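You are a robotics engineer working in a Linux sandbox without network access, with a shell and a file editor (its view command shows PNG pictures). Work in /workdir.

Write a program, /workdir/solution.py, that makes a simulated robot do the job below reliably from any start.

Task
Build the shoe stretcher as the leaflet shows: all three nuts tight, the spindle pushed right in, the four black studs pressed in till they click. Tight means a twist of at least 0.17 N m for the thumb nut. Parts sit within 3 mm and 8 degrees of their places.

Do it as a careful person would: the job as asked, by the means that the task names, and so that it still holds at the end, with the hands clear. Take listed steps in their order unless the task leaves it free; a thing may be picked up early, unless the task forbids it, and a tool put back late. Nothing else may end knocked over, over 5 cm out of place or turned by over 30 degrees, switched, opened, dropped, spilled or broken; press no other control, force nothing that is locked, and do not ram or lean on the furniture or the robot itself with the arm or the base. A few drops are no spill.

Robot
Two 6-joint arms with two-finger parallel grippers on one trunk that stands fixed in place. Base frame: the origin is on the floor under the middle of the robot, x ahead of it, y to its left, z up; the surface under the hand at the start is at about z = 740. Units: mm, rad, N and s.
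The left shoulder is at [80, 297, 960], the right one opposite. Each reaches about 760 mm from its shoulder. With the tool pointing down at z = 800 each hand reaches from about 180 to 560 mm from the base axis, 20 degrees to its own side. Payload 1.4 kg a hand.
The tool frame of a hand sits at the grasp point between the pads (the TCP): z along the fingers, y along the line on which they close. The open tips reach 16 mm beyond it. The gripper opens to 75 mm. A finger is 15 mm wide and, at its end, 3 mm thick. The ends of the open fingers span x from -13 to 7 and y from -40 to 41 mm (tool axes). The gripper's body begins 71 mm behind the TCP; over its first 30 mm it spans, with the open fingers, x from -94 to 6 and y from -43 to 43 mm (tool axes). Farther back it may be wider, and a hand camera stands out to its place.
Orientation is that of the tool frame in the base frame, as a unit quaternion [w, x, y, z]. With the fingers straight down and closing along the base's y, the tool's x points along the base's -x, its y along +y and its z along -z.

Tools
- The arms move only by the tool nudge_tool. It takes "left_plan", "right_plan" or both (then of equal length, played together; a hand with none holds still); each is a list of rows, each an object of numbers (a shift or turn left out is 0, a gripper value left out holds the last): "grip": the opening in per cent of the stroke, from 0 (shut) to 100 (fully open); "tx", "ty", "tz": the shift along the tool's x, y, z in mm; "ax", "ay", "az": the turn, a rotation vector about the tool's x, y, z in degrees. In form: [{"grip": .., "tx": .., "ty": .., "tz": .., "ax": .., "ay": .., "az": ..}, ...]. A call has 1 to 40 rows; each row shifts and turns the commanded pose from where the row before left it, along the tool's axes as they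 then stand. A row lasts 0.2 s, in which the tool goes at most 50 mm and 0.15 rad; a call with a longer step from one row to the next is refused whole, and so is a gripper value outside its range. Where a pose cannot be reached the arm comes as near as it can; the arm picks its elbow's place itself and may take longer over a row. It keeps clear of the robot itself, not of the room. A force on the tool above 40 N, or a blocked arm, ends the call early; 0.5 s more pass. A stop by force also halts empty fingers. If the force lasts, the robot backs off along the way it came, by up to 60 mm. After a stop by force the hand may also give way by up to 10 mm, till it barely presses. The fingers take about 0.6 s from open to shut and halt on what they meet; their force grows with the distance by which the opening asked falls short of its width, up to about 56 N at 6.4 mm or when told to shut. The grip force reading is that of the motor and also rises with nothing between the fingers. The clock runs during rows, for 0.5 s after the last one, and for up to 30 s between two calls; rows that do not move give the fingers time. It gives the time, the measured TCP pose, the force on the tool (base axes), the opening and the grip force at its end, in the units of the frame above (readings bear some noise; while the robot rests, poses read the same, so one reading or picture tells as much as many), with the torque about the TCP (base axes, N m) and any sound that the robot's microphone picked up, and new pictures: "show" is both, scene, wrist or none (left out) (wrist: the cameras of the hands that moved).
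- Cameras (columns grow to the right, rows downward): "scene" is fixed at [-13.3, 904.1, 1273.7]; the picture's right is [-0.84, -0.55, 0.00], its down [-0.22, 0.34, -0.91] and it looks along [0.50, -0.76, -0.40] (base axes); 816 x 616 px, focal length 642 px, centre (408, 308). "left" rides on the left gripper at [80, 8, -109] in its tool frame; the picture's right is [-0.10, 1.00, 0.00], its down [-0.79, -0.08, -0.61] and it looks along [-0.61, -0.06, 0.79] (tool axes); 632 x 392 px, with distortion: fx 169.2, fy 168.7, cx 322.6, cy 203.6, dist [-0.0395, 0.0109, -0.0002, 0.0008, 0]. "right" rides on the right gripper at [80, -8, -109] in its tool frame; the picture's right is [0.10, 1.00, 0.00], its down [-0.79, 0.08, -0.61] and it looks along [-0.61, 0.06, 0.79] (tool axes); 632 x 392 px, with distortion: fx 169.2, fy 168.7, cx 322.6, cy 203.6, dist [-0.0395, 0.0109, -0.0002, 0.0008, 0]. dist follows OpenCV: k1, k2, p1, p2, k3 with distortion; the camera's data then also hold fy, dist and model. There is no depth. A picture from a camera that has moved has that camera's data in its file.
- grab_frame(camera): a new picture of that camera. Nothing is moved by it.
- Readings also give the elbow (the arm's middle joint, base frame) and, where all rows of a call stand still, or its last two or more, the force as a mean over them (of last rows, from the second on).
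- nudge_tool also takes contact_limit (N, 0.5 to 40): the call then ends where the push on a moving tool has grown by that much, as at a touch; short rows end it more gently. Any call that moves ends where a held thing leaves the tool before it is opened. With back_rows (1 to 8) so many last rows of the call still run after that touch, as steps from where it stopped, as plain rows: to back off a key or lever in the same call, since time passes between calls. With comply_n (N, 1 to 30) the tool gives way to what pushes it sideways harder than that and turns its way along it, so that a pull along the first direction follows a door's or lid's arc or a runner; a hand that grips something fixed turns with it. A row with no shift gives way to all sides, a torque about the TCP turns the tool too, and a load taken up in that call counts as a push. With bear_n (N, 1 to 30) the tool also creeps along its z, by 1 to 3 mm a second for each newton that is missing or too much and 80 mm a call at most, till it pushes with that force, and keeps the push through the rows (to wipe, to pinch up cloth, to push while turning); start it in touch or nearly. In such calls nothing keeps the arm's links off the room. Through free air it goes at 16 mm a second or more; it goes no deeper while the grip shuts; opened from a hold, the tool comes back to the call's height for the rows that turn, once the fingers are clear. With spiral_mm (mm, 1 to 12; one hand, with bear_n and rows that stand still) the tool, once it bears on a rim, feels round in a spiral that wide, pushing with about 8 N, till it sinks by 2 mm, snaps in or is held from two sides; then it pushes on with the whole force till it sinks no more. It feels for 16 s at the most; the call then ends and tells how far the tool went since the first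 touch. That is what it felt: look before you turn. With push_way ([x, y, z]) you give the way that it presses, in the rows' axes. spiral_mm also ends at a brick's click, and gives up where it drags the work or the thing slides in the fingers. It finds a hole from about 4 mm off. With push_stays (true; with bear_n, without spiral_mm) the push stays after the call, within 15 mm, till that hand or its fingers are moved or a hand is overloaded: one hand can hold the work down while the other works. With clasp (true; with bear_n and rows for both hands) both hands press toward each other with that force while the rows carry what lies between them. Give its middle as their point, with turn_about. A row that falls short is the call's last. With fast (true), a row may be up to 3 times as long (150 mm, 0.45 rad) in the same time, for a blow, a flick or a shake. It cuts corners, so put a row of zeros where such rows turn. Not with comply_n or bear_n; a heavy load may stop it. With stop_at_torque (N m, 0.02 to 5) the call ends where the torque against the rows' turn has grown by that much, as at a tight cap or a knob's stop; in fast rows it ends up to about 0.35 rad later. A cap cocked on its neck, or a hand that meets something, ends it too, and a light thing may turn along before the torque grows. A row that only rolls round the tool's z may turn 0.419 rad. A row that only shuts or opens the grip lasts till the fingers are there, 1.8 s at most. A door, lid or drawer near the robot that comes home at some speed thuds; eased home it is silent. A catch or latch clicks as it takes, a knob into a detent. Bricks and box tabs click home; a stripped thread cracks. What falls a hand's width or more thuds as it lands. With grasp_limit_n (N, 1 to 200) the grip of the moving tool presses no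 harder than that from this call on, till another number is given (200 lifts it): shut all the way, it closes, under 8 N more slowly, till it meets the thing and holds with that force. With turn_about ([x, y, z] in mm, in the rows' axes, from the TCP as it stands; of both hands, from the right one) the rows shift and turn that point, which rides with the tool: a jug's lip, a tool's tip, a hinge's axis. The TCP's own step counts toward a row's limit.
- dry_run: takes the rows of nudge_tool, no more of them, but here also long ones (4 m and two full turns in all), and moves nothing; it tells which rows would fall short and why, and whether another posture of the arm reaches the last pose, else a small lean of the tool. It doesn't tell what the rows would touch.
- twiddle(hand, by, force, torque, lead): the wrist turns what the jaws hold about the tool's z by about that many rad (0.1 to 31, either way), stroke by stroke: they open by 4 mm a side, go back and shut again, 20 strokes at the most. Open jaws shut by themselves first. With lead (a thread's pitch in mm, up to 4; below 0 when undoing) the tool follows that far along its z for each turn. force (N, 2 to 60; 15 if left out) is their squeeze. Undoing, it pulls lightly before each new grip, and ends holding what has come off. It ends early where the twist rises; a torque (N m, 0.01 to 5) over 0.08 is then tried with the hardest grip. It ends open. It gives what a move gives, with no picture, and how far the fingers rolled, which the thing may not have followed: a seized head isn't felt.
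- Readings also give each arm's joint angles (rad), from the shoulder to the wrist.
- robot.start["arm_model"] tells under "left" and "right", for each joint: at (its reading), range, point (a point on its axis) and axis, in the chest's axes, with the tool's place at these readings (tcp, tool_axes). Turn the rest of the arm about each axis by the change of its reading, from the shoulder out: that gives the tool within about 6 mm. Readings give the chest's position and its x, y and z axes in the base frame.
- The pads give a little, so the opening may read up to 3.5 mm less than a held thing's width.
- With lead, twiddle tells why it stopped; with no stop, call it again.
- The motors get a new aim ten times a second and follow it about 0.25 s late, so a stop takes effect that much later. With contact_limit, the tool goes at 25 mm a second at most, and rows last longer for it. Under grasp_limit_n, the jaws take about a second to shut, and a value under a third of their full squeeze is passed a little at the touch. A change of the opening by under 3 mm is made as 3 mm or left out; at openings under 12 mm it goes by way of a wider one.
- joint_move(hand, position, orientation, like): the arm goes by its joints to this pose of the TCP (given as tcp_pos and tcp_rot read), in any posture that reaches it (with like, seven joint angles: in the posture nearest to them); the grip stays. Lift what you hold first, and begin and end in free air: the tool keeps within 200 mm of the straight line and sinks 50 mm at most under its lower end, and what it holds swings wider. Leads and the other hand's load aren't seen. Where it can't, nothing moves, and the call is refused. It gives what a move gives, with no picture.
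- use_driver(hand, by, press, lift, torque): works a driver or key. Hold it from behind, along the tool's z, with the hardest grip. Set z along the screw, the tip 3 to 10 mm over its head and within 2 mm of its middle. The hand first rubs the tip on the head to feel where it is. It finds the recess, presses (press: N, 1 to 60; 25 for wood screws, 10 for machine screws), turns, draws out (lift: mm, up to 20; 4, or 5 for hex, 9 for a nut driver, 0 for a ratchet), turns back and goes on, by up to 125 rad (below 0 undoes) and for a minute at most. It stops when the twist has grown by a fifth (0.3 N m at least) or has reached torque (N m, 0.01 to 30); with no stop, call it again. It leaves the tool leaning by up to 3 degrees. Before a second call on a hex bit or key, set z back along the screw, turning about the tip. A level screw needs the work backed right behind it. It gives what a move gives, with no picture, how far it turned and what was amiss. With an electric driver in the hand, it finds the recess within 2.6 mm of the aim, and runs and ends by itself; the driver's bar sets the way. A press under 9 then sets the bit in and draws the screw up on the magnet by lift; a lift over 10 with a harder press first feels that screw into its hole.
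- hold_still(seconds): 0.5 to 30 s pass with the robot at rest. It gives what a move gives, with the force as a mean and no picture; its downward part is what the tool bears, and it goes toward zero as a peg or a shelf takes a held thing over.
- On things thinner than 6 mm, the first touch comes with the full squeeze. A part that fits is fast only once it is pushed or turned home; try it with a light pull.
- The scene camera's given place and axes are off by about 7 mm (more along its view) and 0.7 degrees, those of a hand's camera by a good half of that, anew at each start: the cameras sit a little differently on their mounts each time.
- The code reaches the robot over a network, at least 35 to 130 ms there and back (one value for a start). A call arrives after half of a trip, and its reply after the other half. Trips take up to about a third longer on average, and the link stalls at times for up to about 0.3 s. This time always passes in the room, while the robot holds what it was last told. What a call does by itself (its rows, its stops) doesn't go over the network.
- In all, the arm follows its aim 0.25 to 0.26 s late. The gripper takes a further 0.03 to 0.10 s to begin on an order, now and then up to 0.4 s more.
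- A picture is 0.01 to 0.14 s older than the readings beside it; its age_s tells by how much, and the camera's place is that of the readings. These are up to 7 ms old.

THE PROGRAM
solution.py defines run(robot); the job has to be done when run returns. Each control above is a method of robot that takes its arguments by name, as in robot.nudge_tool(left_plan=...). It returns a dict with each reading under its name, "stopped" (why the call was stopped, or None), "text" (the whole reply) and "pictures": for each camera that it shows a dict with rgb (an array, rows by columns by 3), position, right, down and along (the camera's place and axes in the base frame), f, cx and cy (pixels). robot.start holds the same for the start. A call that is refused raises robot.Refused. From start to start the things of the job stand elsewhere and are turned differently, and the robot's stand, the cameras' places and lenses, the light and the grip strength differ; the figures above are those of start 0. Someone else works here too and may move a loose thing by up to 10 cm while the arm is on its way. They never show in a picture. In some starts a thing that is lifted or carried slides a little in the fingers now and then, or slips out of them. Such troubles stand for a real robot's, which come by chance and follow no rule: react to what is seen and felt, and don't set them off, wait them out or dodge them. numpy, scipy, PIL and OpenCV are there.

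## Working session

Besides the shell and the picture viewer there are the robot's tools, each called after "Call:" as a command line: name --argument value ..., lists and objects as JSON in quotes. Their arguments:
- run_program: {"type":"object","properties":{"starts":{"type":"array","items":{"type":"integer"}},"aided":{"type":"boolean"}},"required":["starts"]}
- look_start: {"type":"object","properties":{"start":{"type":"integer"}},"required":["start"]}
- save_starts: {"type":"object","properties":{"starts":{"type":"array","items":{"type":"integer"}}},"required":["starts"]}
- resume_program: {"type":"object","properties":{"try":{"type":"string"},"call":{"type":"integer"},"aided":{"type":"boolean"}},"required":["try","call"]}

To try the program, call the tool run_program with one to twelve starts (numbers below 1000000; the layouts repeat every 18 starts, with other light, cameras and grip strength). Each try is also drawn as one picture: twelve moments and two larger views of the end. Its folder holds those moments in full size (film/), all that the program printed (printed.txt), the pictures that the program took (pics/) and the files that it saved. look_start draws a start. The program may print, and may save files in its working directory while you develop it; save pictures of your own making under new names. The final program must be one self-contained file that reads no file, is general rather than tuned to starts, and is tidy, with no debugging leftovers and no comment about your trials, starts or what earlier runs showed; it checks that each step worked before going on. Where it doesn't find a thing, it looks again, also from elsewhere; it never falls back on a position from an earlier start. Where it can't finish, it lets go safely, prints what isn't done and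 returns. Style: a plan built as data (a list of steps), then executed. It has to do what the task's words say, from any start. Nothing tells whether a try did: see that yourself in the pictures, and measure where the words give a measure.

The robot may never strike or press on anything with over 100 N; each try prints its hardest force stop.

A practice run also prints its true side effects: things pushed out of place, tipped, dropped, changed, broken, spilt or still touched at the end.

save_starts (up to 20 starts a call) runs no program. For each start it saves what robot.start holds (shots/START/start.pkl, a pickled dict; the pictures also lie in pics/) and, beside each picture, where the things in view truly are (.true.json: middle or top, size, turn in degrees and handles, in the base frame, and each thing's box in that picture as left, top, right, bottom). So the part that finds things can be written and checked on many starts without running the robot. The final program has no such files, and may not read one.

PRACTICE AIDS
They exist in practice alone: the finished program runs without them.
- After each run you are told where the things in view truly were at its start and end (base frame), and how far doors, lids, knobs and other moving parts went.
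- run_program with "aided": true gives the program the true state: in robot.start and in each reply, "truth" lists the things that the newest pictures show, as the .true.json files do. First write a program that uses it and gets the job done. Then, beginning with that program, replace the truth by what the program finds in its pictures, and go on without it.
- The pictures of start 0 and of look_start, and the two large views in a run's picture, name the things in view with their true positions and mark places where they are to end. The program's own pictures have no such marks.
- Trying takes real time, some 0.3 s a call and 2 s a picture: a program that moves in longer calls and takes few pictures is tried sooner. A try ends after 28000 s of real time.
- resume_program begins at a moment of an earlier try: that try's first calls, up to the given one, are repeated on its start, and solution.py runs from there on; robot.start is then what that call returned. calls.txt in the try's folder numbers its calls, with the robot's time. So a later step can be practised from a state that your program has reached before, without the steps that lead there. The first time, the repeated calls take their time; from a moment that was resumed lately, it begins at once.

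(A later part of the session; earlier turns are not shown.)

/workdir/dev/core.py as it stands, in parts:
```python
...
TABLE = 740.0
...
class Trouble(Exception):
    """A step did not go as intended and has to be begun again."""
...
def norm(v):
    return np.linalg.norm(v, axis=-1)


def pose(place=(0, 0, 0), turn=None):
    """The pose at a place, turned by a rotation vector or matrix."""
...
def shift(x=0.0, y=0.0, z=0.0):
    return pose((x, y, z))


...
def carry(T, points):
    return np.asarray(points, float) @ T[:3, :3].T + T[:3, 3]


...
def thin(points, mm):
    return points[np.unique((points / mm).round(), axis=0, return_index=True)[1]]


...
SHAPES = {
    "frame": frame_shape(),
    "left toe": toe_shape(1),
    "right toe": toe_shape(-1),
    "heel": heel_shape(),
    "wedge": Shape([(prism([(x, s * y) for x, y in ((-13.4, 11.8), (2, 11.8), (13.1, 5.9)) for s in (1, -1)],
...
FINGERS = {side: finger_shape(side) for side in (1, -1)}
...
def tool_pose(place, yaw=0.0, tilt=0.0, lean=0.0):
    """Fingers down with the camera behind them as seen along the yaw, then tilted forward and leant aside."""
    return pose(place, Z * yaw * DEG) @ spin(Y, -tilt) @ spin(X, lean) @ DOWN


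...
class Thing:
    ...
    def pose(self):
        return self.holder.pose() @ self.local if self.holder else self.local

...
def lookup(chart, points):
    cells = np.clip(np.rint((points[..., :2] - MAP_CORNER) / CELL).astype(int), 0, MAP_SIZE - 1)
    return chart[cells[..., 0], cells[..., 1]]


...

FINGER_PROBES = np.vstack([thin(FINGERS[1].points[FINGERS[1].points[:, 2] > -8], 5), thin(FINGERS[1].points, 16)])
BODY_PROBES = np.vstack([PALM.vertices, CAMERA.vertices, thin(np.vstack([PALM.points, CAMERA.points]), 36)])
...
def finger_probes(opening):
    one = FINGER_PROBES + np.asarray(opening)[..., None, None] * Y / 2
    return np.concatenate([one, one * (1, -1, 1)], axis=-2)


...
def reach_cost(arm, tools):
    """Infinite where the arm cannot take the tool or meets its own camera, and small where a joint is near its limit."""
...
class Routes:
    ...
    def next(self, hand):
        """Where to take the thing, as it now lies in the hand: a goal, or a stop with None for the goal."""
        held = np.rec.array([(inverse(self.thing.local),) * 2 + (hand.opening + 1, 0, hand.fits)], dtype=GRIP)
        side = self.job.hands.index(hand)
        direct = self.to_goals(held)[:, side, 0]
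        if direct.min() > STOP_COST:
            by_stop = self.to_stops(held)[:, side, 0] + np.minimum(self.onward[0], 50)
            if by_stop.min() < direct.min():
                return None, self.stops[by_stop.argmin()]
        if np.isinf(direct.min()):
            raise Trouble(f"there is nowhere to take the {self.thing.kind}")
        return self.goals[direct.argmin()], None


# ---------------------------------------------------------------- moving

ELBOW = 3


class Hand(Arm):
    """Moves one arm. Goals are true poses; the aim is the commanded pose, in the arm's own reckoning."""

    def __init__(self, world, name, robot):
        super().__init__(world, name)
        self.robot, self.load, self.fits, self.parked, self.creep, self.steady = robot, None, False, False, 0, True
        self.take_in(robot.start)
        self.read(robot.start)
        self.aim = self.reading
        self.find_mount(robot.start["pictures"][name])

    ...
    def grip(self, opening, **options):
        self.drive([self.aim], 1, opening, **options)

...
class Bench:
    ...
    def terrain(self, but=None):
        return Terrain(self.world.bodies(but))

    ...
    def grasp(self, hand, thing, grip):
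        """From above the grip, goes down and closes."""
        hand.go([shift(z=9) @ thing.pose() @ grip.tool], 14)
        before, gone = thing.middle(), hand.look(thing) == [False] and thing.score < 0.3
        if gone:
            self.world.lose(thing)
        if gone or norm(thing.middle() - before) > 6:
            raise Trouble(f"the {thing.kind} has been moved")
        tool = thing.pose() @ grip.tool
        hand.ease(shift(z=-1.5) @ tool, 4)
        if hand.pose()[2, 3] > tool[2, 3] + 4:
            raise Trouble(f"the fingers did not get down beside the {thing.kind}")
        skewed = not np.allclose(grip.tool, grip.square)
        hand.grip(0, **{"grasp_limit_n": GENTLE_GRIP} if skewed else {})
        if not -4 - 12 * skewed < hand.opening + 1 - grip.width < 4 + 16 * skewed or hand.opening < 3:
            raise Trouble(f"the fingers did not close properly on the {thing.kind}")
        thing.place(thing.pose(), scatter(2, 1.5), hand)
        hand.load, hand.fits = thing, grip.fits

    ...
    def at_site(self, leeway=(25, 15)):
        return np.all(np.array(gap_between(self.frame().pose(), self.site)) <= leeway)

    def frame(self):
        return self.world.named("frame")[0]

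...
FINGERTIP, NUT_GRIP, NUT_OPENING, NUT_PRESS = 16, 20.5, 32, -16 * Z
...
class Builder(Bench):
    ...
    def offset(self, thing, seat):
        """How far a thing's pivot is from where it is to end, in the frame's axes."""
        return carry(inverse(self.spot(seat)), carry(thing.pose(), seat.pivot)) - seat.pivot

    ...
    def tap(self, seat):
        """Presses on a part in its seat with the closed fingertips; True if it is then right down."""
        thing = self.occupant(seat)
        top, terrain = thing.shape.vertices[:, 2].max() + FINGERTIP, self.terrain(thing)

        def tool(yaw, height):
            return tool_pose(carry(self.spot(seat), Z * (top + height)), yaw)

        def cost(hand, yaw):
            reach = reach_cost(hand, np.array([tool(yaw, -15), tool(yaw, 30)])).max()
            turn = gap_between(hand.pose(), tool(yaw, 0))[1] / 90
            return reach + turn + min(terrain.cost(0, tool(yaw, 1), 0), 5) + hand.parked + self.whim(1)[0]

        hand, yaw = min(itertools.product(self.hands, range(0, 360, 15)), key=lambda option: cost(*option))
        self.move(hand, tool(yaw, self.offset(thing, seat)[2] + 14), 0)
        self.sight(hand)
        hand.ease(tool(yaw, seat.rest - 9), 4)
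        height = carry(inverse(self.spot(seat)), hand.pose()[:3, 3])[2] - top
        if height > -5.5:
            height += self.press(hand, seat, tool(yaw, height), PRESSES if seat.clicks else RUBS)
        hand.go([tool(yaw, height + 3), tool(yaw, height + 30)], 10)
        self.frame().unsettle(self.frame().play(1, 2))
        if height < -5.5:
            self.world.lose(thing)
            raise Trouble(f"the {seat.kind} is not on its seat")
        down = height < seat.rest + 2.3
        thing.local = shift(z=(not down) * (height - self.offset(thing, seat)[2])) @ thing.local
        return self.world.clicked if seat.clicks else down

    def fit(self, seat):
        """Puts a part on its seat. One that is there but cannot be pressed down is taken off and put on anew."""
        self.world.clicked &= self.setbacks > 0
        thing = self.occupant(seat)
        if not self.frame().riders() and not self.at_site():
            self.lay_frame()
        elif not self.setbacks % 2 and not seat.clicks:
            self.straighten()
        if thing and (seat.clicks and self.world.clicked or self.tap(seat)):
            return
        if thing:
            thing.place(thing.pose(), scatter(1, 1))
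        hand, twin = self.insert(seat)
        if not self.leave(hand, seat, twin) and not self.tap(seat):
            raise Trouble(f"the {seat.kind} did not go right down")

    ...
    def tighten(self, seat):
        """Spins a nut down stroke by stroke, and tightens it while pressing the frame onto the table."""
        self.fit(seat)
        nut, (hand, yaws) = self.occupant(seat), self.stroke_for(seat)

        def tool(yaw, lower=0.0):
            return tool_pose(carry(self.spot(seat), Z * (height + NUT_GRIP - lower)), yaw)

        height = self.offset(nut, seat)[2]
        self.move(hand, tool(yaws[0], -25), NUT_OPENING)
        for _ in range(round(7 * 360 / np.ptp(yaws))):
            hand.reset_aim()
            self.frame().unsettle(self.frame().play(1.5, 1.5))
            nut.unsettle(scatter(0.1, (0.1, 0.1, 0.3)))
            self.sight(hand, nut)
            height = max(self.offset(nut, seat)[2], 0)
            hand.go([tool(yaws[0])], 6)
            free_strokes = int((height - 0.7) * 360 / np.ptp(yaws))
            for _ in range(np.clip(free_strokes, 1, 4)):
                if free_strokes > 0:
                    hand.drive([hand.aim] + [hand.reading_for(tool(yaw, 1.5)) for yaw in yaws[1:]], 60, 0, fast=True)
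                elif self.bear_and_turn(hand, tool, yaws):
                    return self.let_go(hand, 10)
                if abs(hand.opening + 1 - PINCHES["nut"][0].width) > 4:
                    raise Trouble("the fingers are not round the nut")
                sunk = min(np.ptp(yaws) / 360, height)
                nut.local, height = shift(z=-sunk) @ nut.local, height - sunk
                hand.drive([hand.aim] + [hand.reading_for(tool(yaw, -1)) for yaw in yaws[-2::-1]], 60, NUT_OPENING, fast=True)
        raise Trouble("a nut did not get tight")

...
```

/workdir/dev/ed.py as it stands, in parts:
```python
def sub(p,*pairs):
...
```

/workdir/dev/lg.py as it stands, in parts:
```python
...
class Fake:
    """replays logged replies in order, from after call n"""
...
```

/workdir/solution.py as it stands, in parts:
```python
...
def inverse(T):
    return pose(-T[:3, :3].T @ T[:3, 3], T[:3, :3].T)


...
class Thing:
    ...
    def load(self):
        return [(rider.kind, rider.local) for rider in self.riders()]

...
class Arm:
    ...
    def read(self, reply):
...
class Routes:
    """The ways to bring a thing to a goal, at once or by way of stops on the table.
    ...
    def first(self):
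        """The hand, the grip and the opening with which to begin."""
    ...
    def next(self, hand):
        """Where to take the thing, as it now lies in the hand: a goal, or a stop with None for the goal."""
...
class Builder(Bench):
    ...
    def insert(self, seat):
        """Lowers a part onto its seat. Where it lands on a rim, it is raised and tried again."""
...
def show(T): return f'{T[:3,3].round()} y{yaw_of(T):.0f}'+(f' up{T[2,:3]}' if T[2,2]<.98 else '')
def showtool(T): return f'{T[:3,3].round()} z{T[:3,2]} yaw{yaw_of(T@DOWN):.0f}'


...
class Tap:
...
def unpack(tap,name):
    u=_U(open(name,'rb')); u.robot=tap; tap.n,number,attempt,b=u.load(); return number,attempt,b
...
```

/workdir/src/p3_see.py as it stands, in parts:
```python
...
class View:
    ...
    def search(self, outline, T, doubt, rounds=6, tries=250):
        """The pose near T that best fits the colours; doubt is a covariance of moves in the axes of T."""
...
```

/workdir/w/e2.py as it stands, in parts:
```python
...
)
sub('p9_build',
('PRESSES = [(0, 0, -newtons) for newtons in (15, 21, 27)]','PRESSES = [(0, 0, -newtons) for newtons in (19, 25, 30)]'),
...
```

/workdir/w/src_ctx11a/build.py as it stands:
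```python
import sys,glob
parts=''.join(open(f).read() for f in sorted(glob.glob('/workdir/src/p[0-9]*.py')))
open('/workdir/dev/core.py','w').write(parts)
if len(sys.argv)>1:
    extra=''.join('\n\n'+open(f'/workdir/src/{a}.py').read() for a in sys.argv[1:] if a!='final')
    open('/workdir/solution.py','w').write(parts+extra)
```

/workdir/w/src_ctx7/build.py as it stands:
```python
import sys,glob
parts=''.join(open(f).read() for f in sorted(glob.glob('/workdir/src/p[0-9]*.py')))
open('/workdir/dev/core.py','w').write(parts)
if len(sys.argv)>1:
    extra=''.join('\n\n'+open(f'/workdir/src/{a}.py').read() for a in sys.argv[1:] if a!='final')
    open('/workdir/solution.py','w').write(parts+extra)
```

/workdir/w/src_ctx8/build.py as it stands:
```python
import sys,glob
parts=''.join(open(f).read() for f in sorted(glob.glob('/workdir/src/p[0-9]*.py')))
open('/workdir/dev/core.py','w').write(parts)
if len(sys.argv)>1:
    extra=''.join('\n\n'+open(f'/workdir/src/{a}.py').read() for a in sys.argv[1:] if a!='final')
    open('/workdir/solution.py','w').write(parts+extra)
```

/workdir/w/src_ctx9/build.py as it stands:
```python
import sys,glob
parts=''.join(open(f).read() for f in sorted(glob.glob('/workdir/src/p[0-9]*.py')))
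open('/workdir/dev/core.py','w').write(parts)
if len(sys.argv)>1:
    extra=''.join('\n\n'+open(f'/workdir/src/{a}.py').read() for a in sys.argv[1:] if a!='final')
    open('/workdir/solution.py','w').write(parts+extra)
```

```bash
cd /workdir/src; cat p3_see.py; cat ../dev/ed.py ../dev/rp.py ../w/s2.py
```

```text
# ---------------------------------------------------------------- pictures

GAMMA = 2.0


def sample(image, pixels):
    pixels = pixels.astype(np.float32)
    return cv2.remap(image, pixels[..., 0], pixels[..., 1], cv2.INTER_LINEAR, borderMode=cv2.BORDER_REPLICATE)


def step_up(value, width):
    return 0.5 + 0.5 * np.tanh(value / width)


def steepness(profiles):
    """The relative change of brightness and hue along rows of colours."""
    change = (profiles[:, 2:] - profiles[:, :-2]) / profiles.mean(1, keepdims=True)
    level = change.mean(2, keepdims=True)
    return np.sqrt(level[..., 0] ** 2 + 1.5 * ((change - level) ** 2).sum(2))


@dataclass
class Outline:
    """Edge points of a shape in a picture."""
    points: np.ndarray
    pixels: np.ndarray
    normals: np.ndarray
    rim: np.ndarray
    colour: np.ndarray
    weight: np.ndarray


class View:
    """A picture with the pose of its camera."""

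    def __init__(self, picture):
        self.focal = np.array([picture["f"], picture.get("fy", picture["f"])])
        self.centre = np.array([picture["cx"], picture["cy"]]) - 0.5
        self.lens = np.array(picture.get("dist", [0] * 5), float)
        levels = np.asarray(picture["rgb"], np.float32) + 20
        self.image, self.light = (cv2.GaussianBlur(field, (0, 0), 0.5) for field in (levels, levels ** GAMMA))
        self.size = np.array(self.image.shape[1::-1])
        axes = np.array([picture["right"], picture["down"], picture["along"]]).T
        self.pose = pose(picture["position"], Rotation.from_matrix(axes).as_matrix())
        self.colours, self.blurred = None, {}

    def pixels(self, seen):
        """Where points given in the camera's axes fall."""
        x = seen[..., :2] / np.maximum(seen[..., 2:], 1e-3)
        r2 = np.minimum((x * x).sum(-1, keepdims=True), 8)
        k1, k2, p1, p2 = self.lens[:4]
        skew = 2 * x[..., :1] * x[..., 1:] * [p1, p2] + (r2 + 2 * x * x) * [p2, p1]
        return (x * (1 + k1 * r2 + k2 * r2 * r2) + skew) * self.focal + self.centre

    def project(self, points):
        return self.pixels(carry(inverse(self.pose), points))

    def inside(self, pixels, margin=3):
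        return (pixels > margin).all(-1) & (pixels < self.size - 1 - margin).all(-1)

    def ground(self, pixels, height=TABLE):
        """Where the pixels' rays meet a level plane; rays that miss it end far away."""
        matrix = np.array([[self.focal[0], 0, self.centre[0]], [0, self.focal[1], self.centre[1]], [0, 0, 1]])
        x = cv2.undistortPointsIter(np.asarray(pixels, float).reshape(-1, 1, 2), matrix, self.lens,
                                    None, None, (1, 20, 0)).reshape(-1, 2)
        rays = np.c_[x, np.ones(len(x))] @ self.pose[:3, :3].T
        return self.pose[:3, 3] + rays * (height - self.pose[2, 3]) / np.minimum(rays[:, 2:], -1e-3)

    def table_tone(self, known=None):
        """The colour of the bare table, as logarithms; a known tone picks the pixels that show it."""
        grid = np.mgrid[10:self.size[0]:12, 10:self.size[1] // 2:6].reshape(2, -1).T
        tones = np.log(self.image[grid[:, 1], grid[:, 0]])
        if known is None:
            ahead = tones[(np.abs(self.ground(grid)[:, :2] - (600, 0)) < (200, 330)).all(1)]
            ahead = ahead[ahead.mean(1) > np.median(ahead.mean(1)) - 0.25]
            known = ahead[np.argsort(ahead[:, 0] - ahead[:, 2])[len(ahead) // 4]]
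        bare = (np.ptp(tones - known, axis=1) < 0.06) & (np.abs((tones - known).mean(1)) < 0.35)
        return np.median(tones[bare], 0) if bare.sum() > 100 else known

    def sort_colours(self, tone):
        """Rates every pixel for each material, by how it differs from the table's tone."""
        r, g, b = np.moveaxis(np.log(self.image) - self.table_tone(tone), 2, 0).astype(np.float32)
        warmth, flush, level = r - b, r - 2 * g + b, (r + g + b) / 3
        warm, blue = step_up(warmth - 0.24, 0.08), step_up(-warmth - 0.3, 0.14)
        red, brass = warm * step_up(flush - 0.2, 0.1), warm * step_up(-flush - 0.24, 0.08)
        bare = step_up(0.055 - np.hypot(warmth, flush), 0.015) * step_up(0.38 - np.abs(level), 0.05)
        lit = cv2.blur(level * bare, (81, 81)) / (cv2.blur(bare, (81, 81)) + 0.02)
        black = step_up(lit - level - 0.22, 0.09) * step_up(0.3 - np.abs(warmth), 0.06)
        maps = {BLUE: blue, WOOD: warm - red - brass, BRASS: brass, BLACK: black, RED: red, STEEL: 1 - warm,
                WHITE: step_up(level - 0.2, 0.08) * step_up(0.08 - np.abs(warmth - 0.14), 0.02), BARE: bare}
        self.colours = np.stack([maps[c] for c in sorted(maps)], -1)

    def soft_colours(self, blur):
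        if blur not in self.blurred:
            self.blurred[blur] = cv2.GaussianBlur(self.colours, (0, 0), blur)
        return self.blurred[blur]

    def outline(self, shape, T, screens=(), spacing=1.5):
        """The shape's edge points that no screen, a (shape, pose) pair, hides."""
        eye = self.pose[:3, 3]
        i, rim = shape.visible(carry(inverse(T), eye))
        M = inverse(self.pose) @ T
        seen = carry(M, shape.points[i])
        pixels = self.pixels(seen)
        along = (self.pixels(seen + 0.2 * shape.tangents[i] @ M[:3, :3].T) - pixels) / 0.2
        normals = unit(along[:, ::-1] * [1, -1])
        outward = shape.face_b[i] + shape.face_a[i] * (shape.colour[i] != HOLE)[:, None]
        normals *= np.sign(((self.pixels(seen + 0.2 * outward @ M[:3, :3].T) - pixels) * normals).sum(1))[:, None]
        weight = shape.lengths[i] * norm(along) / spacing
        keep = (seen[:, 2] > 15) & self.inside(pixels) & (i * 0.618034 % 1 < weight)
        points, middle = carry(T, shape.points[i]), carry(T, shape.middle) - eye
        for screen, S in screens:
            other = carry(S, screen.middle) - eye
            cone = screen.radius / norm(other) + shape.radius / norm(middle)
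            if keep.any() and (cone > 0.9 or norm(unit(other) - unit(middle)) < 1.3 * cone):
                back = inverse(S)
                keep[keep] = ~screen.hides(carry(back, eye), carry(back, points[keep]))
        return Outline(points[keep], pixels[keep], normals[keep], rim[keep], shape.colour[i[keep]],
                       np.clip(weight[keep], 1, 2))

    def share_shown(self, shape, T, screens):
        share = self.outline(shape, T, screens).rim.sum() / max(self.outline(shape, T).rim.sum(), 1)
        return share * self.inside(self.project(carry(T, shape.probes))).mean()

    def edges(self, outline, reach):
        """For each outline point, how far off the picture's nearest edge is and how strong it is."""
        steps = np.arange(-reach - 1, reach + 1.01, 0.5)
        lines = outline.pixels[:, None] + steps[:, None] * outline.normals[:, None]
        aside = outline.normals[:, None, ::-1] * [0.7, -0.7]
        profile = sum(sample(self.light, lines + k * aside) for k in (-1, 0, 1))
        slope, contrast = steepness(profile), steepness(profile ** (1 / GAMMA))
        inner, steps = slope[:, 1:-1], steps[2:-2]
        peaks = (inner >= slope[:, 2:]) & (inner > slope[:, :-2])
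        best = np.argmax(peaks * np.sqrt(contrast[:, 1:-1]) * np.exp(-0.5 * (steps / (0.8 * reach)) ** 2), axis=1)
        rows = np.arange(len(best))
        a, b, c = (slope[rows, best + k] for k in range(3))
        offset = steps[best] + 0.25 * (a - c) / np.minimum(a - 2 * b + c, -1e-6)
        return np.clip(offset, -reach, reach), contrast[rows, best + 1] * peaks.any(1)

    def evidence(self, outline, reach, T):
        """Normal equations for the small move, in the axes of T, that lays the outline on the edges."""
        if len(outline.points) < 6:
            return np.zeros((6, 6)), np.zeros(6)
        offset, strength = self.edges(outline, reach)
        seen = carry(inverse(self.pose), outline.points)
        axes = (inverse(self.pose) @ T)[:3, :3].T
        slide = ((self.pixels(seen + 0.01 * axes[:, None]) - outline.pixels) * outline.normals).sum(2).T / 0.01
        rows = np.c_[np.cross(carry(inverse(T), outline.points), slide), slide]
        weight = outline.weight * np.clip((strength - 0.03) / 0.12, 0, 1) / (1 + (offset / max(reach / 3, 0.5)) ** 2) ** 2
        weight *= np.where(outline.colour == STEEL, 1.2, 2.0) * min(1, 4 / np.sqrt(len(weight)))
        return rows.T @ (rows * weight[:, None]), rows.T @ (weight * offset)

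    def agreement(self, outline):
        """From 0 to 1: how well edges and colours bear the outline out."""
        if outline.rim.sum() < 6:
            return 0.0
        offset, strength = self.edges(outline, 2)
        hit = np.clip((strength - 0.03) / 0.05, 0, 1) * np.exp(-0.5 * (offset / 0.55) ** 2)
        spots = np.rint(outline.pixels - 1.3 * outline.normals).astype(int)[outline.rim]
        filled = self.colours[spots[:, 1], spots[:, 0], outline.colour[outline.rim]].mean()
        return float(np.average(hit, weights=outline.weight * np.where(outline.rim, 1, 0.5)) * min(1, filled / 0.5))

    def support(self, outline):
        """How much of the picture speaks for an outline."""
        return max(self.agreement(outline) - 0.15, 0) * outline.weight.sum()

    def search(self, outline, T, doubt, rounds=6, tries=250):
        """The pose near T that best fits the colours; doubt is a covariance of moves in the axes of T."""
        use = outline.rim & ((outline.colour != STEEL) | (outline.colour[outline.rim] == STEEL).all())
        if use.sum() < 6:
            return T
        points, normals, colour = carry(inverse(T), outline.points[use]), outline.normals[use], outline.colour[use]
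        root, M = np.linalg.cholesky(doubt + 1e-10 * np.eye(6)), inverse(self.pose) @ T
        first = np.clip(np.sqrt(np.diag(doubt)[3:].max()) * self.focal[0] / norm(M[:3, 3]), 1, 6)
        mean, width, dice = np.zeros(6), np.ones(6), np.random.default_rng(0)
        for k in range(rounds):
            blur = max(1, round(first * 0.65 ** k))
            draws = mean + dice.normal(size=(tries, 6)) * width
            moves = draws @ root.T
            moved = points @ Rotation.from_rotvec(moves[:, :3]).as_matrix().transpose(0, 2, 1) + moves[:, None, 3:]
            pixels, colours = self.pixels(carry(M, moved)), self.soft_colours(blur)
            spots = [np.clip(np.rint(pixels + s * blur * normals).astype(int), 0, self.size - 1) for s in (-1.2, 1.2)]
            within, without = (colours[p[..., 1], p[..., 0], colour] for p in spots)
            score = (within - without).mean(1) - 0.003 * (draws ** 2).sum(1)
            best = draws[np.argsort(-score)[:tries // 15]]
            mean, width = best.mean(0), 1.1 * best.std(0) + 0.1 * width
        return T @ nudge(root @ mean)

    def refine(self, shape, T, doubt, screens=(), reaches=(3, 2, 1.5)):
        """The pose near T that best fits the edges."""
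        moved = np.zeros(6)
        for reach in reaches:
            H, g = self.evidence(self.outline(shape, T, screens), reach, T)
            step = np.linalg.solve(np.eye(6) + doubt @ H, doubt @ (g + H @ moved)) - moved
            T, moved = T @ nudge(step), moved + step
        return T

    def patches(self, shape, T):
        """The convex pieces of the shape's silhouette, as corner pixels."""
        seen = [carry(inverse(self.pose) @ T, corners) for corners in shape.corners]
        seen = [points[points[:, 2] > 10] for points in seen]
        return [cv2.convexHull(self.pixels(points).astype(np.float32)) for points in seen if len(points) > 2]

    def covered(self, bodies):
        """The mask of the pixels that bodies cover."""
        return cv2.dilate(paint([patch for body in bodies for patch in self.patches(*body)], self.size), None)

    def chart(self, field, points):
        """The values of a picture's field at places in the room; 0 where they are out of view."""
        seen = carry(inverse(self.pose), points)
        pixels = self.pixels(seen)
        return sample(field, pixels) * (self.inside(pixels) & (seen[..., 2] > 0.35 * norm(seen)))

    def shadow(self, shape, T, height):
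        """The convex pieces of the silhouette without its steel pins, cast from the eye onto a level plane."""
        eye = self.pose[:3, 3]
        rays = [carry(T, corners) - eye for corners, colour in zip(shape.corners, shape.colours)
                if colour != STEEL or set(shape.colours) == {STEEL}]
        return [cv2.convexHull((eye + ray * (height - eye[2]) / np.minimum(ray[:, 2:], -1))[:, :2].astype(np.float32))
                for ray in rays]

    def guesses(self, shape, up, colour, field, blob):
        """Poses on the table in which the shape's silhouette fits a blob, each with its gain. A black part merges
        with its shadow, so that its silhouette does not tell how it is turned."""
        rest = shape.lying(up)
        centre = carry(rest, shape.body_centre(colour))
        height, rest = TABLE + centre[2], shift(*-centre[:2]) @ rest
        spots = self.ground(blob, height)[:, :2]
        low, high = spots.min(0), spots.max(0)
        extent = np.ptp(np.vstack(self.shadow(shape, flat(*spots.mean(0)) @ rest, height)), axis=0).max()
        if not 0.2 < (high - low).max() / extent < 4:
            return []
        cell, origin = extent / 40, low - extent
        grid = np.moveaxis(np.indices(((high - origin + extent) / cell).astype(int)[::-1])[::-1], 0, 2) * cell + origin
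        window = self.chart(field, np.dstack([grid, np.full(grid.shape[:2], height)]))

        def cover(T):
            gain, share, step = slide(self.shadow(shape, T, height), window, origin, cell)
            return gain, share, shift(*step) @ T

        upright = abs(unit(up) @ (Z if shape.axis is None else shape.axis)) > 0.99
        span = 360 if not upright else 1 if shape.axis is not None else 180 if shape.twofold else 360
        ring = [cover(flat(*spots.mean(0), yaw) @ rest) for yaw in range(0, span, 12)]
        if colour == BLACK and upright:
            return [(max(fit[0] for fit in ring), T) for _, share, T in ring[::2] if share > 0.45]
        found = []
        for k, (gain, share, T) in enumerate(ring):
            if share > 0.15 and gain >= max(ring[k - 1][0], ring[(k + 1) % len(ring)][0]):
                for yaws in ((-5, 0, 5), (-2, 0, 2))[:1 + (shape.radius > 100)]:
                    turned = [spin(Z, yaw, carry(T, shape.middle)) @ T for yaw in yaws]
                    gain, share, T = max(map(cover, turned), key=lambda fit: fit[0])
                if share > 0.45:
                    found.append((gain, T))
        return sorted(found, key=lambda guess: -guess[0])[:4]

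    def best_guesses(self, look, shape, fallen, field, blob):
        found = [guess for up in (look.rests + look.slants if fallen else look.rests[:1])
                 for guess in self.guesses(shape, up, look.colour, field, blob)]
        return [T for gain, T in found if gain > 0.8 * max(gain for gain, _ in found)]

    def raised(self, shape, T, heights):
        """The pose that looks like one on the table but lies on whatever a height map shows there."""
        ray = carry(T, shape.middle) - self.pose[:3, 3]
        return shift(*ray / ray[2] * min(np.median(lookup(heights, carry(T, shape.probes))) - TABLE, 14)) @ T

    def hole_pairs(self, free, area):
        """Poses of the link plate on the table, from pairs of dark spots as far apart as its holes."""
        centre = area[0] if area else self.ground([self.centre - (0, 80)])[0]
        grid = np.moveaxis(np.mgrid[-220:220:1.25, -220:220:1.25], 0, 2) + centre[:2]
        points, level = np.dstack([grid, np.full(grid.shape[:2], TABLE + 3.6)]), np.log(self.image).mean(2)
        ring = cv2.getStructuringElement(cv2.MORPH_ELLIPSE, (9, 9))
        darkness = cv2.morphologyEx(self.chart(level, points), cv2.MORPH_BLACKHAT, ring)
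        darkness = cv2.GaussianBlur(darkness, (0, 0), 1.5) * self.chart(np.float32(free), points)
        peaks = (darkness == cv2.dilate(darkness, ring)) & (darkness > 0.08) & (grid[..., 0] > PLATFORM_EDGE)
        spots = sorted(zip(-darkness[peaks], map(tuple, grid[peaks])))[:40]
        pairs = [(np.array(a), np.array(b)) for (_, b), (_, a) in itertools.combinations(spots, 2)
                 if abs(norm(np.subtract(a, b)) - 49) < 4]
        return [flat(*(a + b) / 2, np.arctan2(*(b - a)[::-1]) / DEG + 90) for a, b in pairs[:12]]

    def blobs(self, colour, free, floor, area):
        """The pixels of each patch of a colour that borders on bare table or on the floor mask, largest first."""
        mask = cv2.morphologyEx((self.colours[..., colour] > 0.5) * free, cv2.MORPH_OPEN, np.ones((3, 3)))
        _, labels, stats, middles = cv2.connectedComponentsWithStats(mask)
        outside = cv2.dilate(mask, np.ones((5, 5))) == 0
        for k in 1 + np.argsort(-stats[1:, cv2.CC_STAT_AREA]):
            spot = self.ground(middles[k], TABLE + 12)[0]
            if stats[k, cv2.CC_STAT_AREA] >= 12 and within_reach(spot) and (not area or norm(spot - area[0]) < area[1]):
                around = outside & (cv2.dilate((labels == k).astype(np.uint8), np.ones((11, 11))) > 0)
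                if np.maximum(self.colours[around, BARE], floor[around]).sum() > 0.2 * around.sum():
                    yield np.argwhere(labels == k)[:, ::-1]


def within_reach(spot):
    return spot[0] > 170 and abs(spot[1]) < 650 and min(norm((spot - arm_base(side))[:2]) for side in (1, -1)) < 800


def paint(patches, size, origin=0.0, scale=1.0):
    mask = np.zeros(np.array(size, int)[::-1], np.uint8)
    for patch in patches:
        cv2.fillConvexPoly(mask, np.rint(np.clip((patch - origin) * scale, -5e3, 5e3) * 8).astype(np.int32), 1, shift=3)
    return mask


def slide(patches, window, origin, cell):
    """Slides a silhouette over a charted field: how well it fits at best, the mean under it, and the step to there."""
    corners = np.vstack(patches).reshape(-1, 2)
    low, size = corners.min(0) - 3 * cell, (np.ptp(corners, axis=0) / cell).astype(int) + 8
    if np.any(size[::-1] > window.shape):
        return 0, 0, np.zeros(2)
    inner = paint(patches, 2 * size, low - cell / 4, 2 / cell).astype(np.float32)
    inner = cv2.resize(cv2.erode(inner, None) / 2 + inner / 2, None, fx=0.5, fy=0.5)
    template = inner - (cv2.dilate(inner, np.ones((5, 5))) - cv2.dilate(inner, None))
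    _, gain, _, (x, y) = cv2.minMaxLoc(cv2.matchTemplate(window, template, cv2.TM_CCORR))
    share = (window[y:y + size[1], x:x + size[0]] * inner).sum() / max(inner.sum(), 1)
    return gain / np.abs(template).sum(), share, origin + np.array([x, y]) * cell - low
def sub(p,*pairs):
    p='/workdir/src/'+p+'.py'*(not p.endswith('.py')); s=open(p).read()
    for a,b in pairs:
        if isinstance(a,tuple):
            i=s.index(a[0]); j=s.index(a[1],i) if a[1] else len(s); s=s[:i]+b+s[j:]
        else:
            assert s.count(a)==1,(p,a,s.count(a)); s=s.replace(a,b)
    open(p,'w').write(s)
# offline replay of a run from a checkpoint with the current dev build: rp.py run ck [python snippet file]
import sys,os; sys.path.insert(0,'/workdir/dev'); import lg
RUN,ck=sys.argv[1],int(sys.argv[2]); os.makedirs('/workdir/w/rp'+os.environ.get('D',''),exist_ok=True); os.chdir('/workdir/w/rp'+os.environ.get('D',''))
if os.path.exists('trace.txt'): os.remove('trace.txt')
exec(open('/workdir/solution.py').read())
LOG=lg.load(RUN,True); fake=lg.Fake(LOG,ck)
def truth_at(n,kind): return [t for e in LOG if e[0]==n for t in e[3].get('truth',[]) if NAMES.get(t['name'])==kind]
if len(sys.argv)>3: exec(open(os.path.join('/workdir',sys.argv[3])).read())
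try: run(fake,f'/workdir/runs/{RUN}/ck/{ck:04d}.pkl' if ck else None)
except SystemExit as e: print(e)
GAMMA=float(os.environ.get('G',2.0)); END=int(os.environ.get('END',9999))
class Tol:
    class Refused(Exception): pass
    def __init__(s,log,n):
        s.log=[e for e in log if e[0]>n and 'refused' not in e[3]]; s.replay=True; s.start=s.last=[e for e in log if e[0]<=n and 'left_tcp_pos' in e[3]][-1][3]; s.at=n
    def __getattr__(s,name):
        def f(**k):
            if not s.log or s.at>END: raise SystemExit('log ended')
            if name!='grab_frame' and s.log[0][1]=='grab_frame': return s.last
            e=s.log.pop(0); s.at=e[0]
            if name!='grab_frame': s.last=e[3]
            elif k['camera'] not in e[3]['pictures']: raise SystemExit(f'other camera at {e[0]}')
            return e[3]
        return f
fake=Tol(LOG,ck)
_snap=Hand.snapshot
def snap(h):
    h.steady=True
    while fake.log and fake.log[0][1]!='grab_frame': h.call('hold_still',h.aim)
    h.steady=True; h.robot.n=fake.at
    return _snap(h)
Hand.snapshot=snap
```

```bash
cd /workdir; python - <<'E'
import glob,re,collections
D=collections.defaultdict(list)
for f in sorted(glob.glob('runs/02[3-7]_start*/trace.txt')):
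    w=None
    for l in open(f):
        m=re.search(r'plan (.*?) \[.* skew(\d+) w(\d+)',l)
        if m: w=(m[1],int(m[3]),int(m[2])>0)
        m=re.search(r'grasped (.*?) F\[.* w([\d.]+) lag.*off \[(.*)\]',l)
        if m and w: D[w].append((float(m[2]),float(m[3].split()[2])))
import numpy as np
for k in sorted(D):
    a=np.array(D[k]); print(k,len(a),'open',np.percentile(a[:,0],[0,5,50,95,100]).round(1),'dz',np.percentile(a[:,1],[0,5,50,95,100]).round(1))
E
```

```text
('bearing', 20, False) 20 open [19.2 19.2 19.2 19.4 19.4] dz [-1.8 -0.9  0.2  1.3  1.3]
('bearing', 20, True) 6 open [19.4 19.4 19.7 21.1 21.6] dz [-1.4 -1.3  0.2  1.2  1.3]
('bearing', 22, False) 6 open [21.5 21.5 21.6 21.7 21.7] dz [-0.6 -0.6  0.2  0.7  0.7]
('bearing', 22, True) 1 open [19.5 19.5 19.5 19.5 19.5] dz [0.3 0.3 0.3 0.3 0.3]
('frame', 6, False) 10 open [5.1 5.1 5.3 5.4 5.4] dz [-1.2 -1.1 -0.2  3.1  3.9]
('frame', 18, False) 3 open [17.2 17.2 17.7 18.6 18.7] dz [-3.1 -2.9 -1.2 -0.6 -0.5]
('frame', 54, False) 12 open [53.  53.1 53.2 53.3 53.3] dz [-2.4 -1.8 -0.6  1.2  1.7]
('heel', 35, False) 16 open [35.4 35.4 35.4 35.5 35.5] dz [-2.8 -1.9  0.4  1.2  1.4]
('heel', 49, False) 8 open [49.1 49.1 49.3 49.4 49.4] dz [-0.4 -0.3  0.4  1.   1.1]
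('left toe', 25, False) 18 open [23.  23.2 24.4 24.6 24.6] dz [-2.6 -2.2 -0.4  0.7  1.4]
('left toe', 25, True) 6 open [21.4 21.6 23.4 24.2 24.2] dz [-6.8 -6.7 -1.4  1.5  1.7]
('left toe', 41, False) 6 open [39.3 39.3 39.6 39.7 39.7] dz [-1.9 -1.8 -0.7  1.8  2. ]
('left toe', 41, True) 13 open [39.6 40.1 41.2 48.8 49.4] dz [-2.4 -2.2 -0.4  1.4  1.9]
('link', 24, False) 13 open [22.8 22.8 22.9 23.9 25.2] dz [-1.9 -1.7 -0.5  2.2  3. ]
('link', 64, False) 6 open [63.  63.  63.2 63.4 63.4] dz [-2.1 -2.1 -1.1  0.8  1.1]
('nut', 23, False) 52 open [21.4 21.4 21.6 21.8 21.9] dz [-2.3 -1.3  0.5  1.7  2.9]
('right toe', 25, False) 22 open [24.2 24.2 24.4 24.6 24.6] dz [-2.3 -2.2 -0.8  0.8  0.9]
('right toe', 41, False) 1 open [39.7 39.7 39.7 39.7 39.7] dz [-0.6 -0.6 -0.6 -0.6 -0.6]
('spindle', 8, False) 14 open [6.7 6.8 7.1 7.2 7.2] dz [-2.6 -2.1 -1.   0.6  1.1]
('spindle', 24, False) 12 open [24.3 24.4 24.5 24.6 24.6] dz [-1.5 -0.7  0.6  1.1  1.2]
('stud', 16, False) 48 open [14.2 14.3 14.4 14.6 14.7] dz [-0.7 -0.2  0.6  1.8  2.3]
('wedge', 24, False) 34 open [22.9 23.  23.1 23.2 23.2] dz [-2.5 -1.2  0.   1.3  1.4]
('wedge', 26, False) 3 open [26.2 26.2 26.3 26.4 26.4] dz [-1.  -0.9 -0.4 -0.1 -0.1]
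```

```bash
cd /workdir; grep -E "left the tool|slipped out" runs/0{18,19,20,21,22,23,24,25,26,27}_start*/trace.txt | grep -v SETBACK | cut -c1-110; ls -d runs/0{18,19,20,21,22,23,24,25,26,27}_start* | cut -d_ -f1 | uniq -c; grep -c "^===" runs/0{18,19,20,21,22,23,24,25,27}_start*/trace.txt | awk -F: '{s+=$2} END{print s}'; cat dev/slips.py
```

```text
runs/020_start6/trace.txt:#228 nudge_tool stopped in row 19 (left hand): the held thing left the tool; the com
runs/021_start17/trace.txt:#85 nudge_tool stopped in row 30 (right hand): the held thing left the tool; the co
runs/022_start0/trace.txt:#80 nudge_tool stopped in row 4 (left hand): the held thing left the tool; the comma
runs/022_start1014/trace.txt:#96 nudge_tool stopped in row 4 (right hand): the held thing left the tool; the c
runs/022_start1014/trace.txt:#112 nudge_tool stopped in row 23 (right hand): the held thing left the tool; the
runs/023_start30/trace.txt:#101 nudge_tool stopped in row 1 (right hand): the held thing left the tool; the co
runs/027_start18/trace.txt:#162 nudge_tool stopped in row 1 (left hand): the held thing left the tool; the com
runs/027_start19/trace.txt:#195 nudge_tool stopped in row 6 (left hand): the held thing left the tool; the com
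     12 runs/018
      1 runs/019
      4 runs/020
      4 runs/021
     10 runs/022
     10 runs/023
      1 runs/024
      1 runs/025
     12 runs/026
     12 runs/027
590
import sys,os,re; sys.path.insert(0,'/workdir/dev'); import lg, numpy as np
for run in sorted(os.listdir('/workdir/runs')):
    if run<sys.argv[1] or not os.path.exists(f'/workdir/runs/{run}/log.pk'): continue
    tr=open(f'/workdir/runs/{run}/trace.txt').read().split('\n')
    S=[i for i,l in enumerate(tr) if 'slipped out' in l]
    if not S: continue
    L={e[0]:e for e in lg.load(run)}
    for i in S:
        n=int(tr[i].split()[0][1:]); kind=tr[i].split('the ')[1].split(' slipped')[0]
        g=[l for l in tr[:i] if 'grasped' in l][-1].split()[0]; e=L[n]; h='left' if 'left_plan' in e[2] or e[2].get('hand')=='left' else 'right'
        later=[t for m in range(n,n+8) if m in L for t in L[m][3].get('truth',[]) if kind in t['name'] and np.linalg.norm(np.array(t['centre'])[:2]-e[3][h+'_tcp_pos'][:2])<170]
        print(run,kind,'grasp',g,'slip',n,e[1],len(e[2].get(h+'_plan',[])),e[3][h+'_tcp_pos'],[(t['centre'],t['tilt']) for t in later[-1:]], 'left the tool' in e[3]['text'])grep: runs/018_start*/trace.txt: No such file or directory
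grep: runs/024_start*/trace.txt: No such file or directory
grep: runs/025_start*/trace.txt: No such file or directory
grep: runs/018_start*/trace.txt: No such file or directory
grep: runs/024_start*/trace.txt: No such file or directory
grep: runs/025_start*/trace.txt: No such file or directory
```

```bash
cd /workdir; export OMP_NUM_THREADS=1 OPENBLAS_NUM_THREADS=1; ls runs | grep -E "^01[89]|^02[0-5]" | tr '\n' ' '; echo; python dev/slips.py 019 2>&1 | cut -c1-200; grep -E "slipped|Setback|: the " runs/018*/printed.txt | cut -c1-120 | head -30
```

```text
018_start0 018_start1 018_start10 018_start11 018_start2 018_start3 018_start4 018_start5 018_start6 018_start7 018_start8 018_start9 019_start2 020_start1 020_start17 020_start2 020_start6 021_start1 021_start17 021_start2 021_start6 022_start0 022_start1009 022_start1010 022_start1014 022_start14 022_start17 022_start3 022_start4 022_start5 022_start9 023_start22 023_start25 023_start26 023_start28 023_start29 023_start30 023_start31 023_start33 023_start34 023_start35 024_start25 025_start25 
020_start6 bearing grasp #222 slip 228 nudge_tool 19 [401.4, 296.0, 798.8] [([408.0, 279.0, 765.0], 3)] True
021_start17 left toe grasp #81 slip 85 nudge_tool 38 [444.9, -68.3, 834.2] [([439.0, -155.0, 758.0], 128)] True
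022_start0 left toe grasp #76 slip 80 nudge_tool 8 [447.9, 80.9, 820.7] [([475.0, 14.0, 758.0], 0)] True
022_start1014 left toe grasp #92 slip 96 nudge_tool 14 [525.3, -126.3, 825.7] [([541.0, -212.0, 758.0], 0)] True
022_start1014 left toe grasp #108 slip 112 nudge_tool 40 [410.2, -279.8, 798.0] [([363.0, -271.0, 758.0], 0)] True
027_start19 link grasp #191 slip 195 nudge_tool 17 [458.9, 87.1, 792.6] [([470.0, 104.0, 742.0], 0)] True
```

```bash
cd /workdir; export OMP_NUM_THREADS=1 OPENBLAS_NUM_THREADS=1; cp -r src w/src_ctx12a; cat > w/e1.py <<'E'
from ed import sub
sub('p6_plan',
("FINGER_PROBES = np.vstack([thin(FINGERS[1].points[FINGERS[1].points[:, 2] > -8], 5), thin(FINGERS[1].points, 16)])",
 "FINGER_PROBES = np.vstack([thin(FINGERS[1].points[FINGERS[1].points[:, 2] > z], mm) for z, mm in ((-8, 5), (-45, 8), (-60, 16))])"),
("""        if np.isinf(direct.min()):
            raise Trouble(f"there is nowhere to take the {self.thing.kind}")
        return self.goals[direct.argmin()], None
""","""        if np.isinf(direct.min()):
            return None, self.any_stop(hand)
        return self.goals[direct.argmin()], None

    def any_stop(self, hand):
        \"\"\"For a thing that is held awkwardly: a free place where it comes as near to the table as the fingers let it.\"\"\"
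        thing, options = self.thing, []
        for stop, yaw, tilt in itertools.product(self.stops[::3], range(0, 360, 30), range(0, 51, 10)):
            tool = tool_pose(stop[:3, 3], yaw, tilt)
            body = carry(tool @ thing.local, thing.shape.vertices)
            lowest = min(body[:, 2].min(), carry(tool, finger_probes(hand.opening + 14))[:, 2].min() + 2)
            tool = shift(*(stop[:2, 3] - body[:, :2].mean(0)), TABLE - lowest) @ tool
            T = tool @ thing.local
            cost = reach_cost(hand, tool) + 0.2 * (body[:, 2].min() - lowest) + 4 * norm(T[2, :3] - self.stops[0][2, :3])
            options.append((cost + self.terrain.cost(0, shift(z=3) @ tool, hand.opening + 14), len(options), T))
        cost, _, T = min(options)
        if np.isinf(cost):
            raise Trouble(f"there is nowhere to take the {thing.kind}")
        return T
"""))
sub('p8_job',
("""        if not -4 - 12 * skewed < hand.opening + 1 - grip.width < 4 + 16 * skewed or hand.opening < 3:
""","""        least, most = (-16, 20) if skewed else (-4, 1.6 if thing.kind == "link" else 4)
        if not least < hand.opening + 1 - grip.width < most or hand.opening < 3:
"""),
("""    def frame(self):
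""","""    def overhangs(self):
        return not self.at_site() and not lookup(self.table, carry(self.frame().pose(), SHAPES["frame"].vertices)).all()

    def frame(self):
"""))
sub('p9_build',
("        elif not self.setbacks % 2 and not seat.clicks:","        elif self.overhangs() or not (self.setbacks % 2 or seat.clicks):"),
("""            height = max(self.offset(nut, seat)[2], 0)
            hand.go""","""            if self.overhangs():
                raise Trouble("the frame has turned over the table's edge")
            height = max(self.offset(nut, seat)[2], 0)
            hand.go"""),
("""                    raise Trouble("the fingers are not round the nut")
""","""                    raise Trouble("the fingers are not round the nut")
                if free_strokes < 2:
                    hand.grip(NUT_OPENING)
"""),
("        down = height < seat.rest + 2.3\n","        down = height < seat.rest + (4 if seat.corner else 2.3)\n"),
)
E
cd dev; PYTHONPATH=. python ../w/e1.py; cd ../src; python build.py lab hook; cd ../dev; python -c "
from core import *
print(len(FINGER_PROBES), len(np.vstack([thin(FINGERS[1].points[FINGERS[1].points[:, 2] > -8], 5), thin(FINGERS[1].points, 16)])))
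print(FINGER_PROBES[FINGER_PROBES[:,0]<-20].round())
"; cat ../src/p2_arm.py | sed -n 1,50p
```

```text
137 74
[[-23.   0.  -7.]
 [-23.   4.  -7.]
 [-62.   5. -45.]
 [-62.   5. -43.]
 [-62.  15. -45.]
 [-62.  14. -43.]
 [-54.   4. -36.]
 [-53.   4. -35.]
 [-60.   5. -41.]
 [-53.  12. -35.]
 [-59.  13. -40.]
 [-52.   4. -34.]
 [-51.  11. -33.]
 [-45.  10. -28.]
 [-44.   2. -27.]
 [-43.   9. -27.]
 [-36.   1. -20.]
 [-35.   1. -19.]
 [-36.   7. -20.]
 [-27.   0. -12.]
 [-21.   0.  -5.]
 [-20.   4.  -4.]
 [-20.   9. -20.]
 [-26.   5. -12.]
 [-21.   4.  -5.]
 [-64.   7. -57.]
 [-57.   5. -46.]
 [-58.   4. -39.]
 [-57.  19. -58.]
 [-57.  16. -46.]
 [-58.  13. -39.]
 [-56.   7. -58.]
 [-41.   4. -49.]
 [-55.   4. -37.]
 [-41.  21. -58.]
 [-40.  18. -49.]
 [-56.  12. -37.]
 [-40.   8. -24.]
 [-40.   5. -58.]
 [-25.   2. -52.]
 [-25.   5. -10.]
 [-25.  23. -58.]
 [-24.  21. -52.]
 [-39.   8. -23.]
 [-23.   3. -58.]
 [-24.   5.  -9.]
 [-21.   8. -19.]]


# ---------------------------------------------------------------- arm geometry

SIDES = {"left": 1, "right": -1}
JOINT_LOW = np.array([-2.58, -1.53, 0.42, -1.53, -1.53, -2.05])
JOINT_HIGH = np.array([2.58, 2.05, 3.05, 1.53, 1.53, 2.05])
UPPER_ARM, FOREARM, WRIST = 264.0, (245.0, 60.0), 74.0
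STRAIGHT_ELBOW = np.arctan2(FOREARM[1], FOREARM[0])
FLANGE = np.array([-44.0, 0.0, -166.3])
JOINT_AXES, STIFFNESS = (2, 1, 1, 1, 0, 2), np.array([85e3, 85e3, 85e3, 10e3, 10e3, 10e3])
DOWN = spin(Y, 180)


def arm_base(side):
    return np.array([60.0, 300.0 * side, 960.0])


def arm_chain(side, q):
    """The frames of the six joints, then that of the tool."""
    links = ((arm_base(side), Z * q[0]), (X * 20, Y * q[1]), (Z * UPPER_ARM, Y * (q[2] - np.pi / 2)),
             ((FOREARM[0], 0, FOREARM[1]), Y * (q[3] - np.pi / 2)), (-Z * WRIST, X * q[4]), ((0, 0, 0), Z * q[5]),
             (FLANGE, Y * np.pi))
    return list(itertools.accumulate((pose(*link) for link in links), np.matmul))


def arm_joints(side, T, least_bend=0.0):
    """The joint angles for one tool pose or a stack of them; beyond reach the elbow reads below its limit."""
    M = T[..., :3, :3] @ DOWN[:3, :3]
    wrist = T[..., :3, 3] - M @ FLANGE - arm_base(side)
    yaw = np.arctan2(wrist[..., 1], wrist[..., 0])
    c, s = np.cos(yaw)[..., None], np.sin(yaw)[..., None]
    out, across = c * M[..., 0, :] + s * M[..., 1, :], c * M[..., 1, :] - s * M[..., 0, :]
    pitch = np.arctan2(out[..., 2], M[..., 2, 2])
    r = np.hypot(wrist[..., 0], wrist[..., 1]) - 20 + WRIST * np.sin(pitch)
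    z = wrist[..., 2] + WRIST * np.cos(pitch)
    forearm = np.hypot(*FOREARM)
    bend = np.arccos(np.clip((r * r + z * z - UPPER_ARM ** 2 - forearm ** 2) / (2 * UPPER_ARM * forearm), -1, np.cos(least_bend)))
    shoulder = np.arctan2(r, z) - np.arctan2(forearm * np.sin(bend), UPPER_ARM + forearm * np.cos(bend))
    elbow = bend + STRAIGHT_ELBOW
    return np.stack([yaw, shoulder, elbow, pitch - shoulder - elbow + np.pi,
                     np.arcsin(np.clip(-across[..., 2], -1, 1)), np.arctan2(across[..., 0], across[..., 1])], -1)


def tool_pose(place, yaw=0.0, tilt=0.0, lean=0.0):
    """Fingers down with the camera behind them as seen along the yaw, then tilted forward and leant aside."""
    return pose(place, Z * yaw * DEG) @ spin(Y, -tilt) @ spin(X, lean) @ DOWN
```

```bash
cd /workdir; export OMP_NUM_THREADS=1 OPENBLAS_NUM_THREADS=1; cat > w/e1.py <<'E'
from ed import sub
sub('p6_plan',
(("FINGER_PROBES = ","BODY_PROBES"),
 '''FINGER_EDGES = FINGERS[1].points
FINGER_PROBES = thin(np.vstack([thin(FINGER_EDGES[FINGER_EDGES[:, 2] > -8], 5), thin(FINGER_EDGES, 16),
                                thin(FINGER_EDGES[(FINGER_EDGES[:, 0] < -20) & (FINGER_EDGES[:, 2] > -45)], 7)]), 3)
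'''))
sub('p9_build',("if free_strokes < 2:","if free_strokes < 1:"))
E
cd dev; PYTHONPATH=. python ../w/e1.py; cd ../src; python build.py lab hook; cd ../dev; python -c "
from core import *
print(len(FINGER_PROBES))"; cd ..; grep -n -E "===|SETBACK" runs/027_start44/trace.txt | tail -18 | cut -c1-100| head -8;  grep -n -E "===|SETBACK|plan frame" runs/027_start43/trace.txt | tail -26 | cut -c1-140 | head -16
```

```text
85
8:=== #14 t36 cpu25 lay the frame 0
36:=== #62 t119 cpu36 fit the right toe block 0
55:=== #88 t160 cpu41 fit the left toe block 0
63:#98 SETBACK there is nowhere to take the left toe
64:=== #98 t187 cpu51 fit the left toe block 1
65:#99 SETBACK there is nowhere to take the left toe
66:=== #99 t190 cpu52 fit the left toe block 2
67:#100 SETBACK there is nowhere to take the left toe
196:#324 SETBACK the frame has been moved
197:=== #324 t602 cpu88 tighten the right nut 2
201:#331 plan frame [332.  -9. 740.] y-8 left [302.  -5. 757.] z[-0. -0. -1.] yaw-8 skew0 w18 o42
204:#337 SETBACK the fingers did not get down beside the frame
205:=== #337 t635 cpu92 tighten the right nut 3
218:=== #363 t673 cpu94 tighten the left nut 0
219:#363 plan frame [333. -10. 740.] y-7 left [303.  -6. 757.] z[-0. -0. -1.] yaw-7 skew0 w18 o42
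222:#369 SETBACK the fingers did not get down beside the frame
223:=== #369 t680 cpu95 tighten the left nut 1
260:=== #446 t838 cpu105 tighten the heel nut 0
261:#446 plan frame [329. -14. 740.] y-4 left [299. -12. 757.] z[-0. -0. -1.] yaw-4 skew0 w18 o42
264:#453 SETBACK the fingers did not get down beside the frame
265:=== #453 t855 cpu107 tighten the heel nut 1
317:#561 SETBACK the frame has been moved
318:=== #561 t1053 cpu122 tighten the heel nut 2
359:#617 SETBACK not found: frame
```

```bash
cd /workdir; export OMP_NUM_THREADS=1 OPENBLAS_NUM_THREADS=1; cat > w/t2.py <<'E'
import sys,os; sys.path.insert(0,'/workdir/dev'); import lg
os.makedirs('/workdir/w/rp',exist_ok=True); os.chdir('/workdir/w/rp')
exec(open('/workdir/solution.py').read())
def state(run,ck):
    LOG=lg.load(run); tap=Tap(lg.Fake(LOG,ck)); return unpack(tap,f'/workdir/runs/{run}/ck/{ck:04d}.pkl')[2]
exec(open('/workdir/'+sys.argv[1]).read())
E
cat > w/s3.py <<'E'
for run,ck in (('027_start44',98),('027_start49',241)):
    b=state(run,ck); h=next(h for h in b.hands if h.load); t=time.time()
    g,s=Routes(b,h.load,[]).next(h); print(show(h.load.pose()),showtool(h.pose()),'->',show(s),showtool(s@inverse(h.load.local)),time.time()-t)
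b=state('027_start43',363); print(b.overhangs(),show(b.frame().pose()),show(b.site))
try:
    h,g,o=Routes(b,b.frame(),[[b.frame().pose(),b.site]],slid=True).first(); print(h.name,showtool(g.tool),o)
except Trouble as e: print(e)
E
python w/t2.py w/s3.py
```

```text
[ 734. -141.  748.] y-34 [ 685. -108.  769.] z[ 0.7 -0.2 -0.6] yaw-34 -> [407. 317. 742.] y50 [366. 273. 761.] z[ 0.4  0.7 -0.6] yaw60 1.2786641120910645
[553. 137. 766.] y-3 [553. 140. 776.] z[-0.  -0.2 -1. ] yaw87 -> [420. 220. 745.] y-90 [421. 220. 755.] z[ 0. -0. -1.] yaw-0 1.2816970348358154
True [333. -10. 740.] y-7 [380. -20. 740.] y-82
there is no way to bring the frame
```

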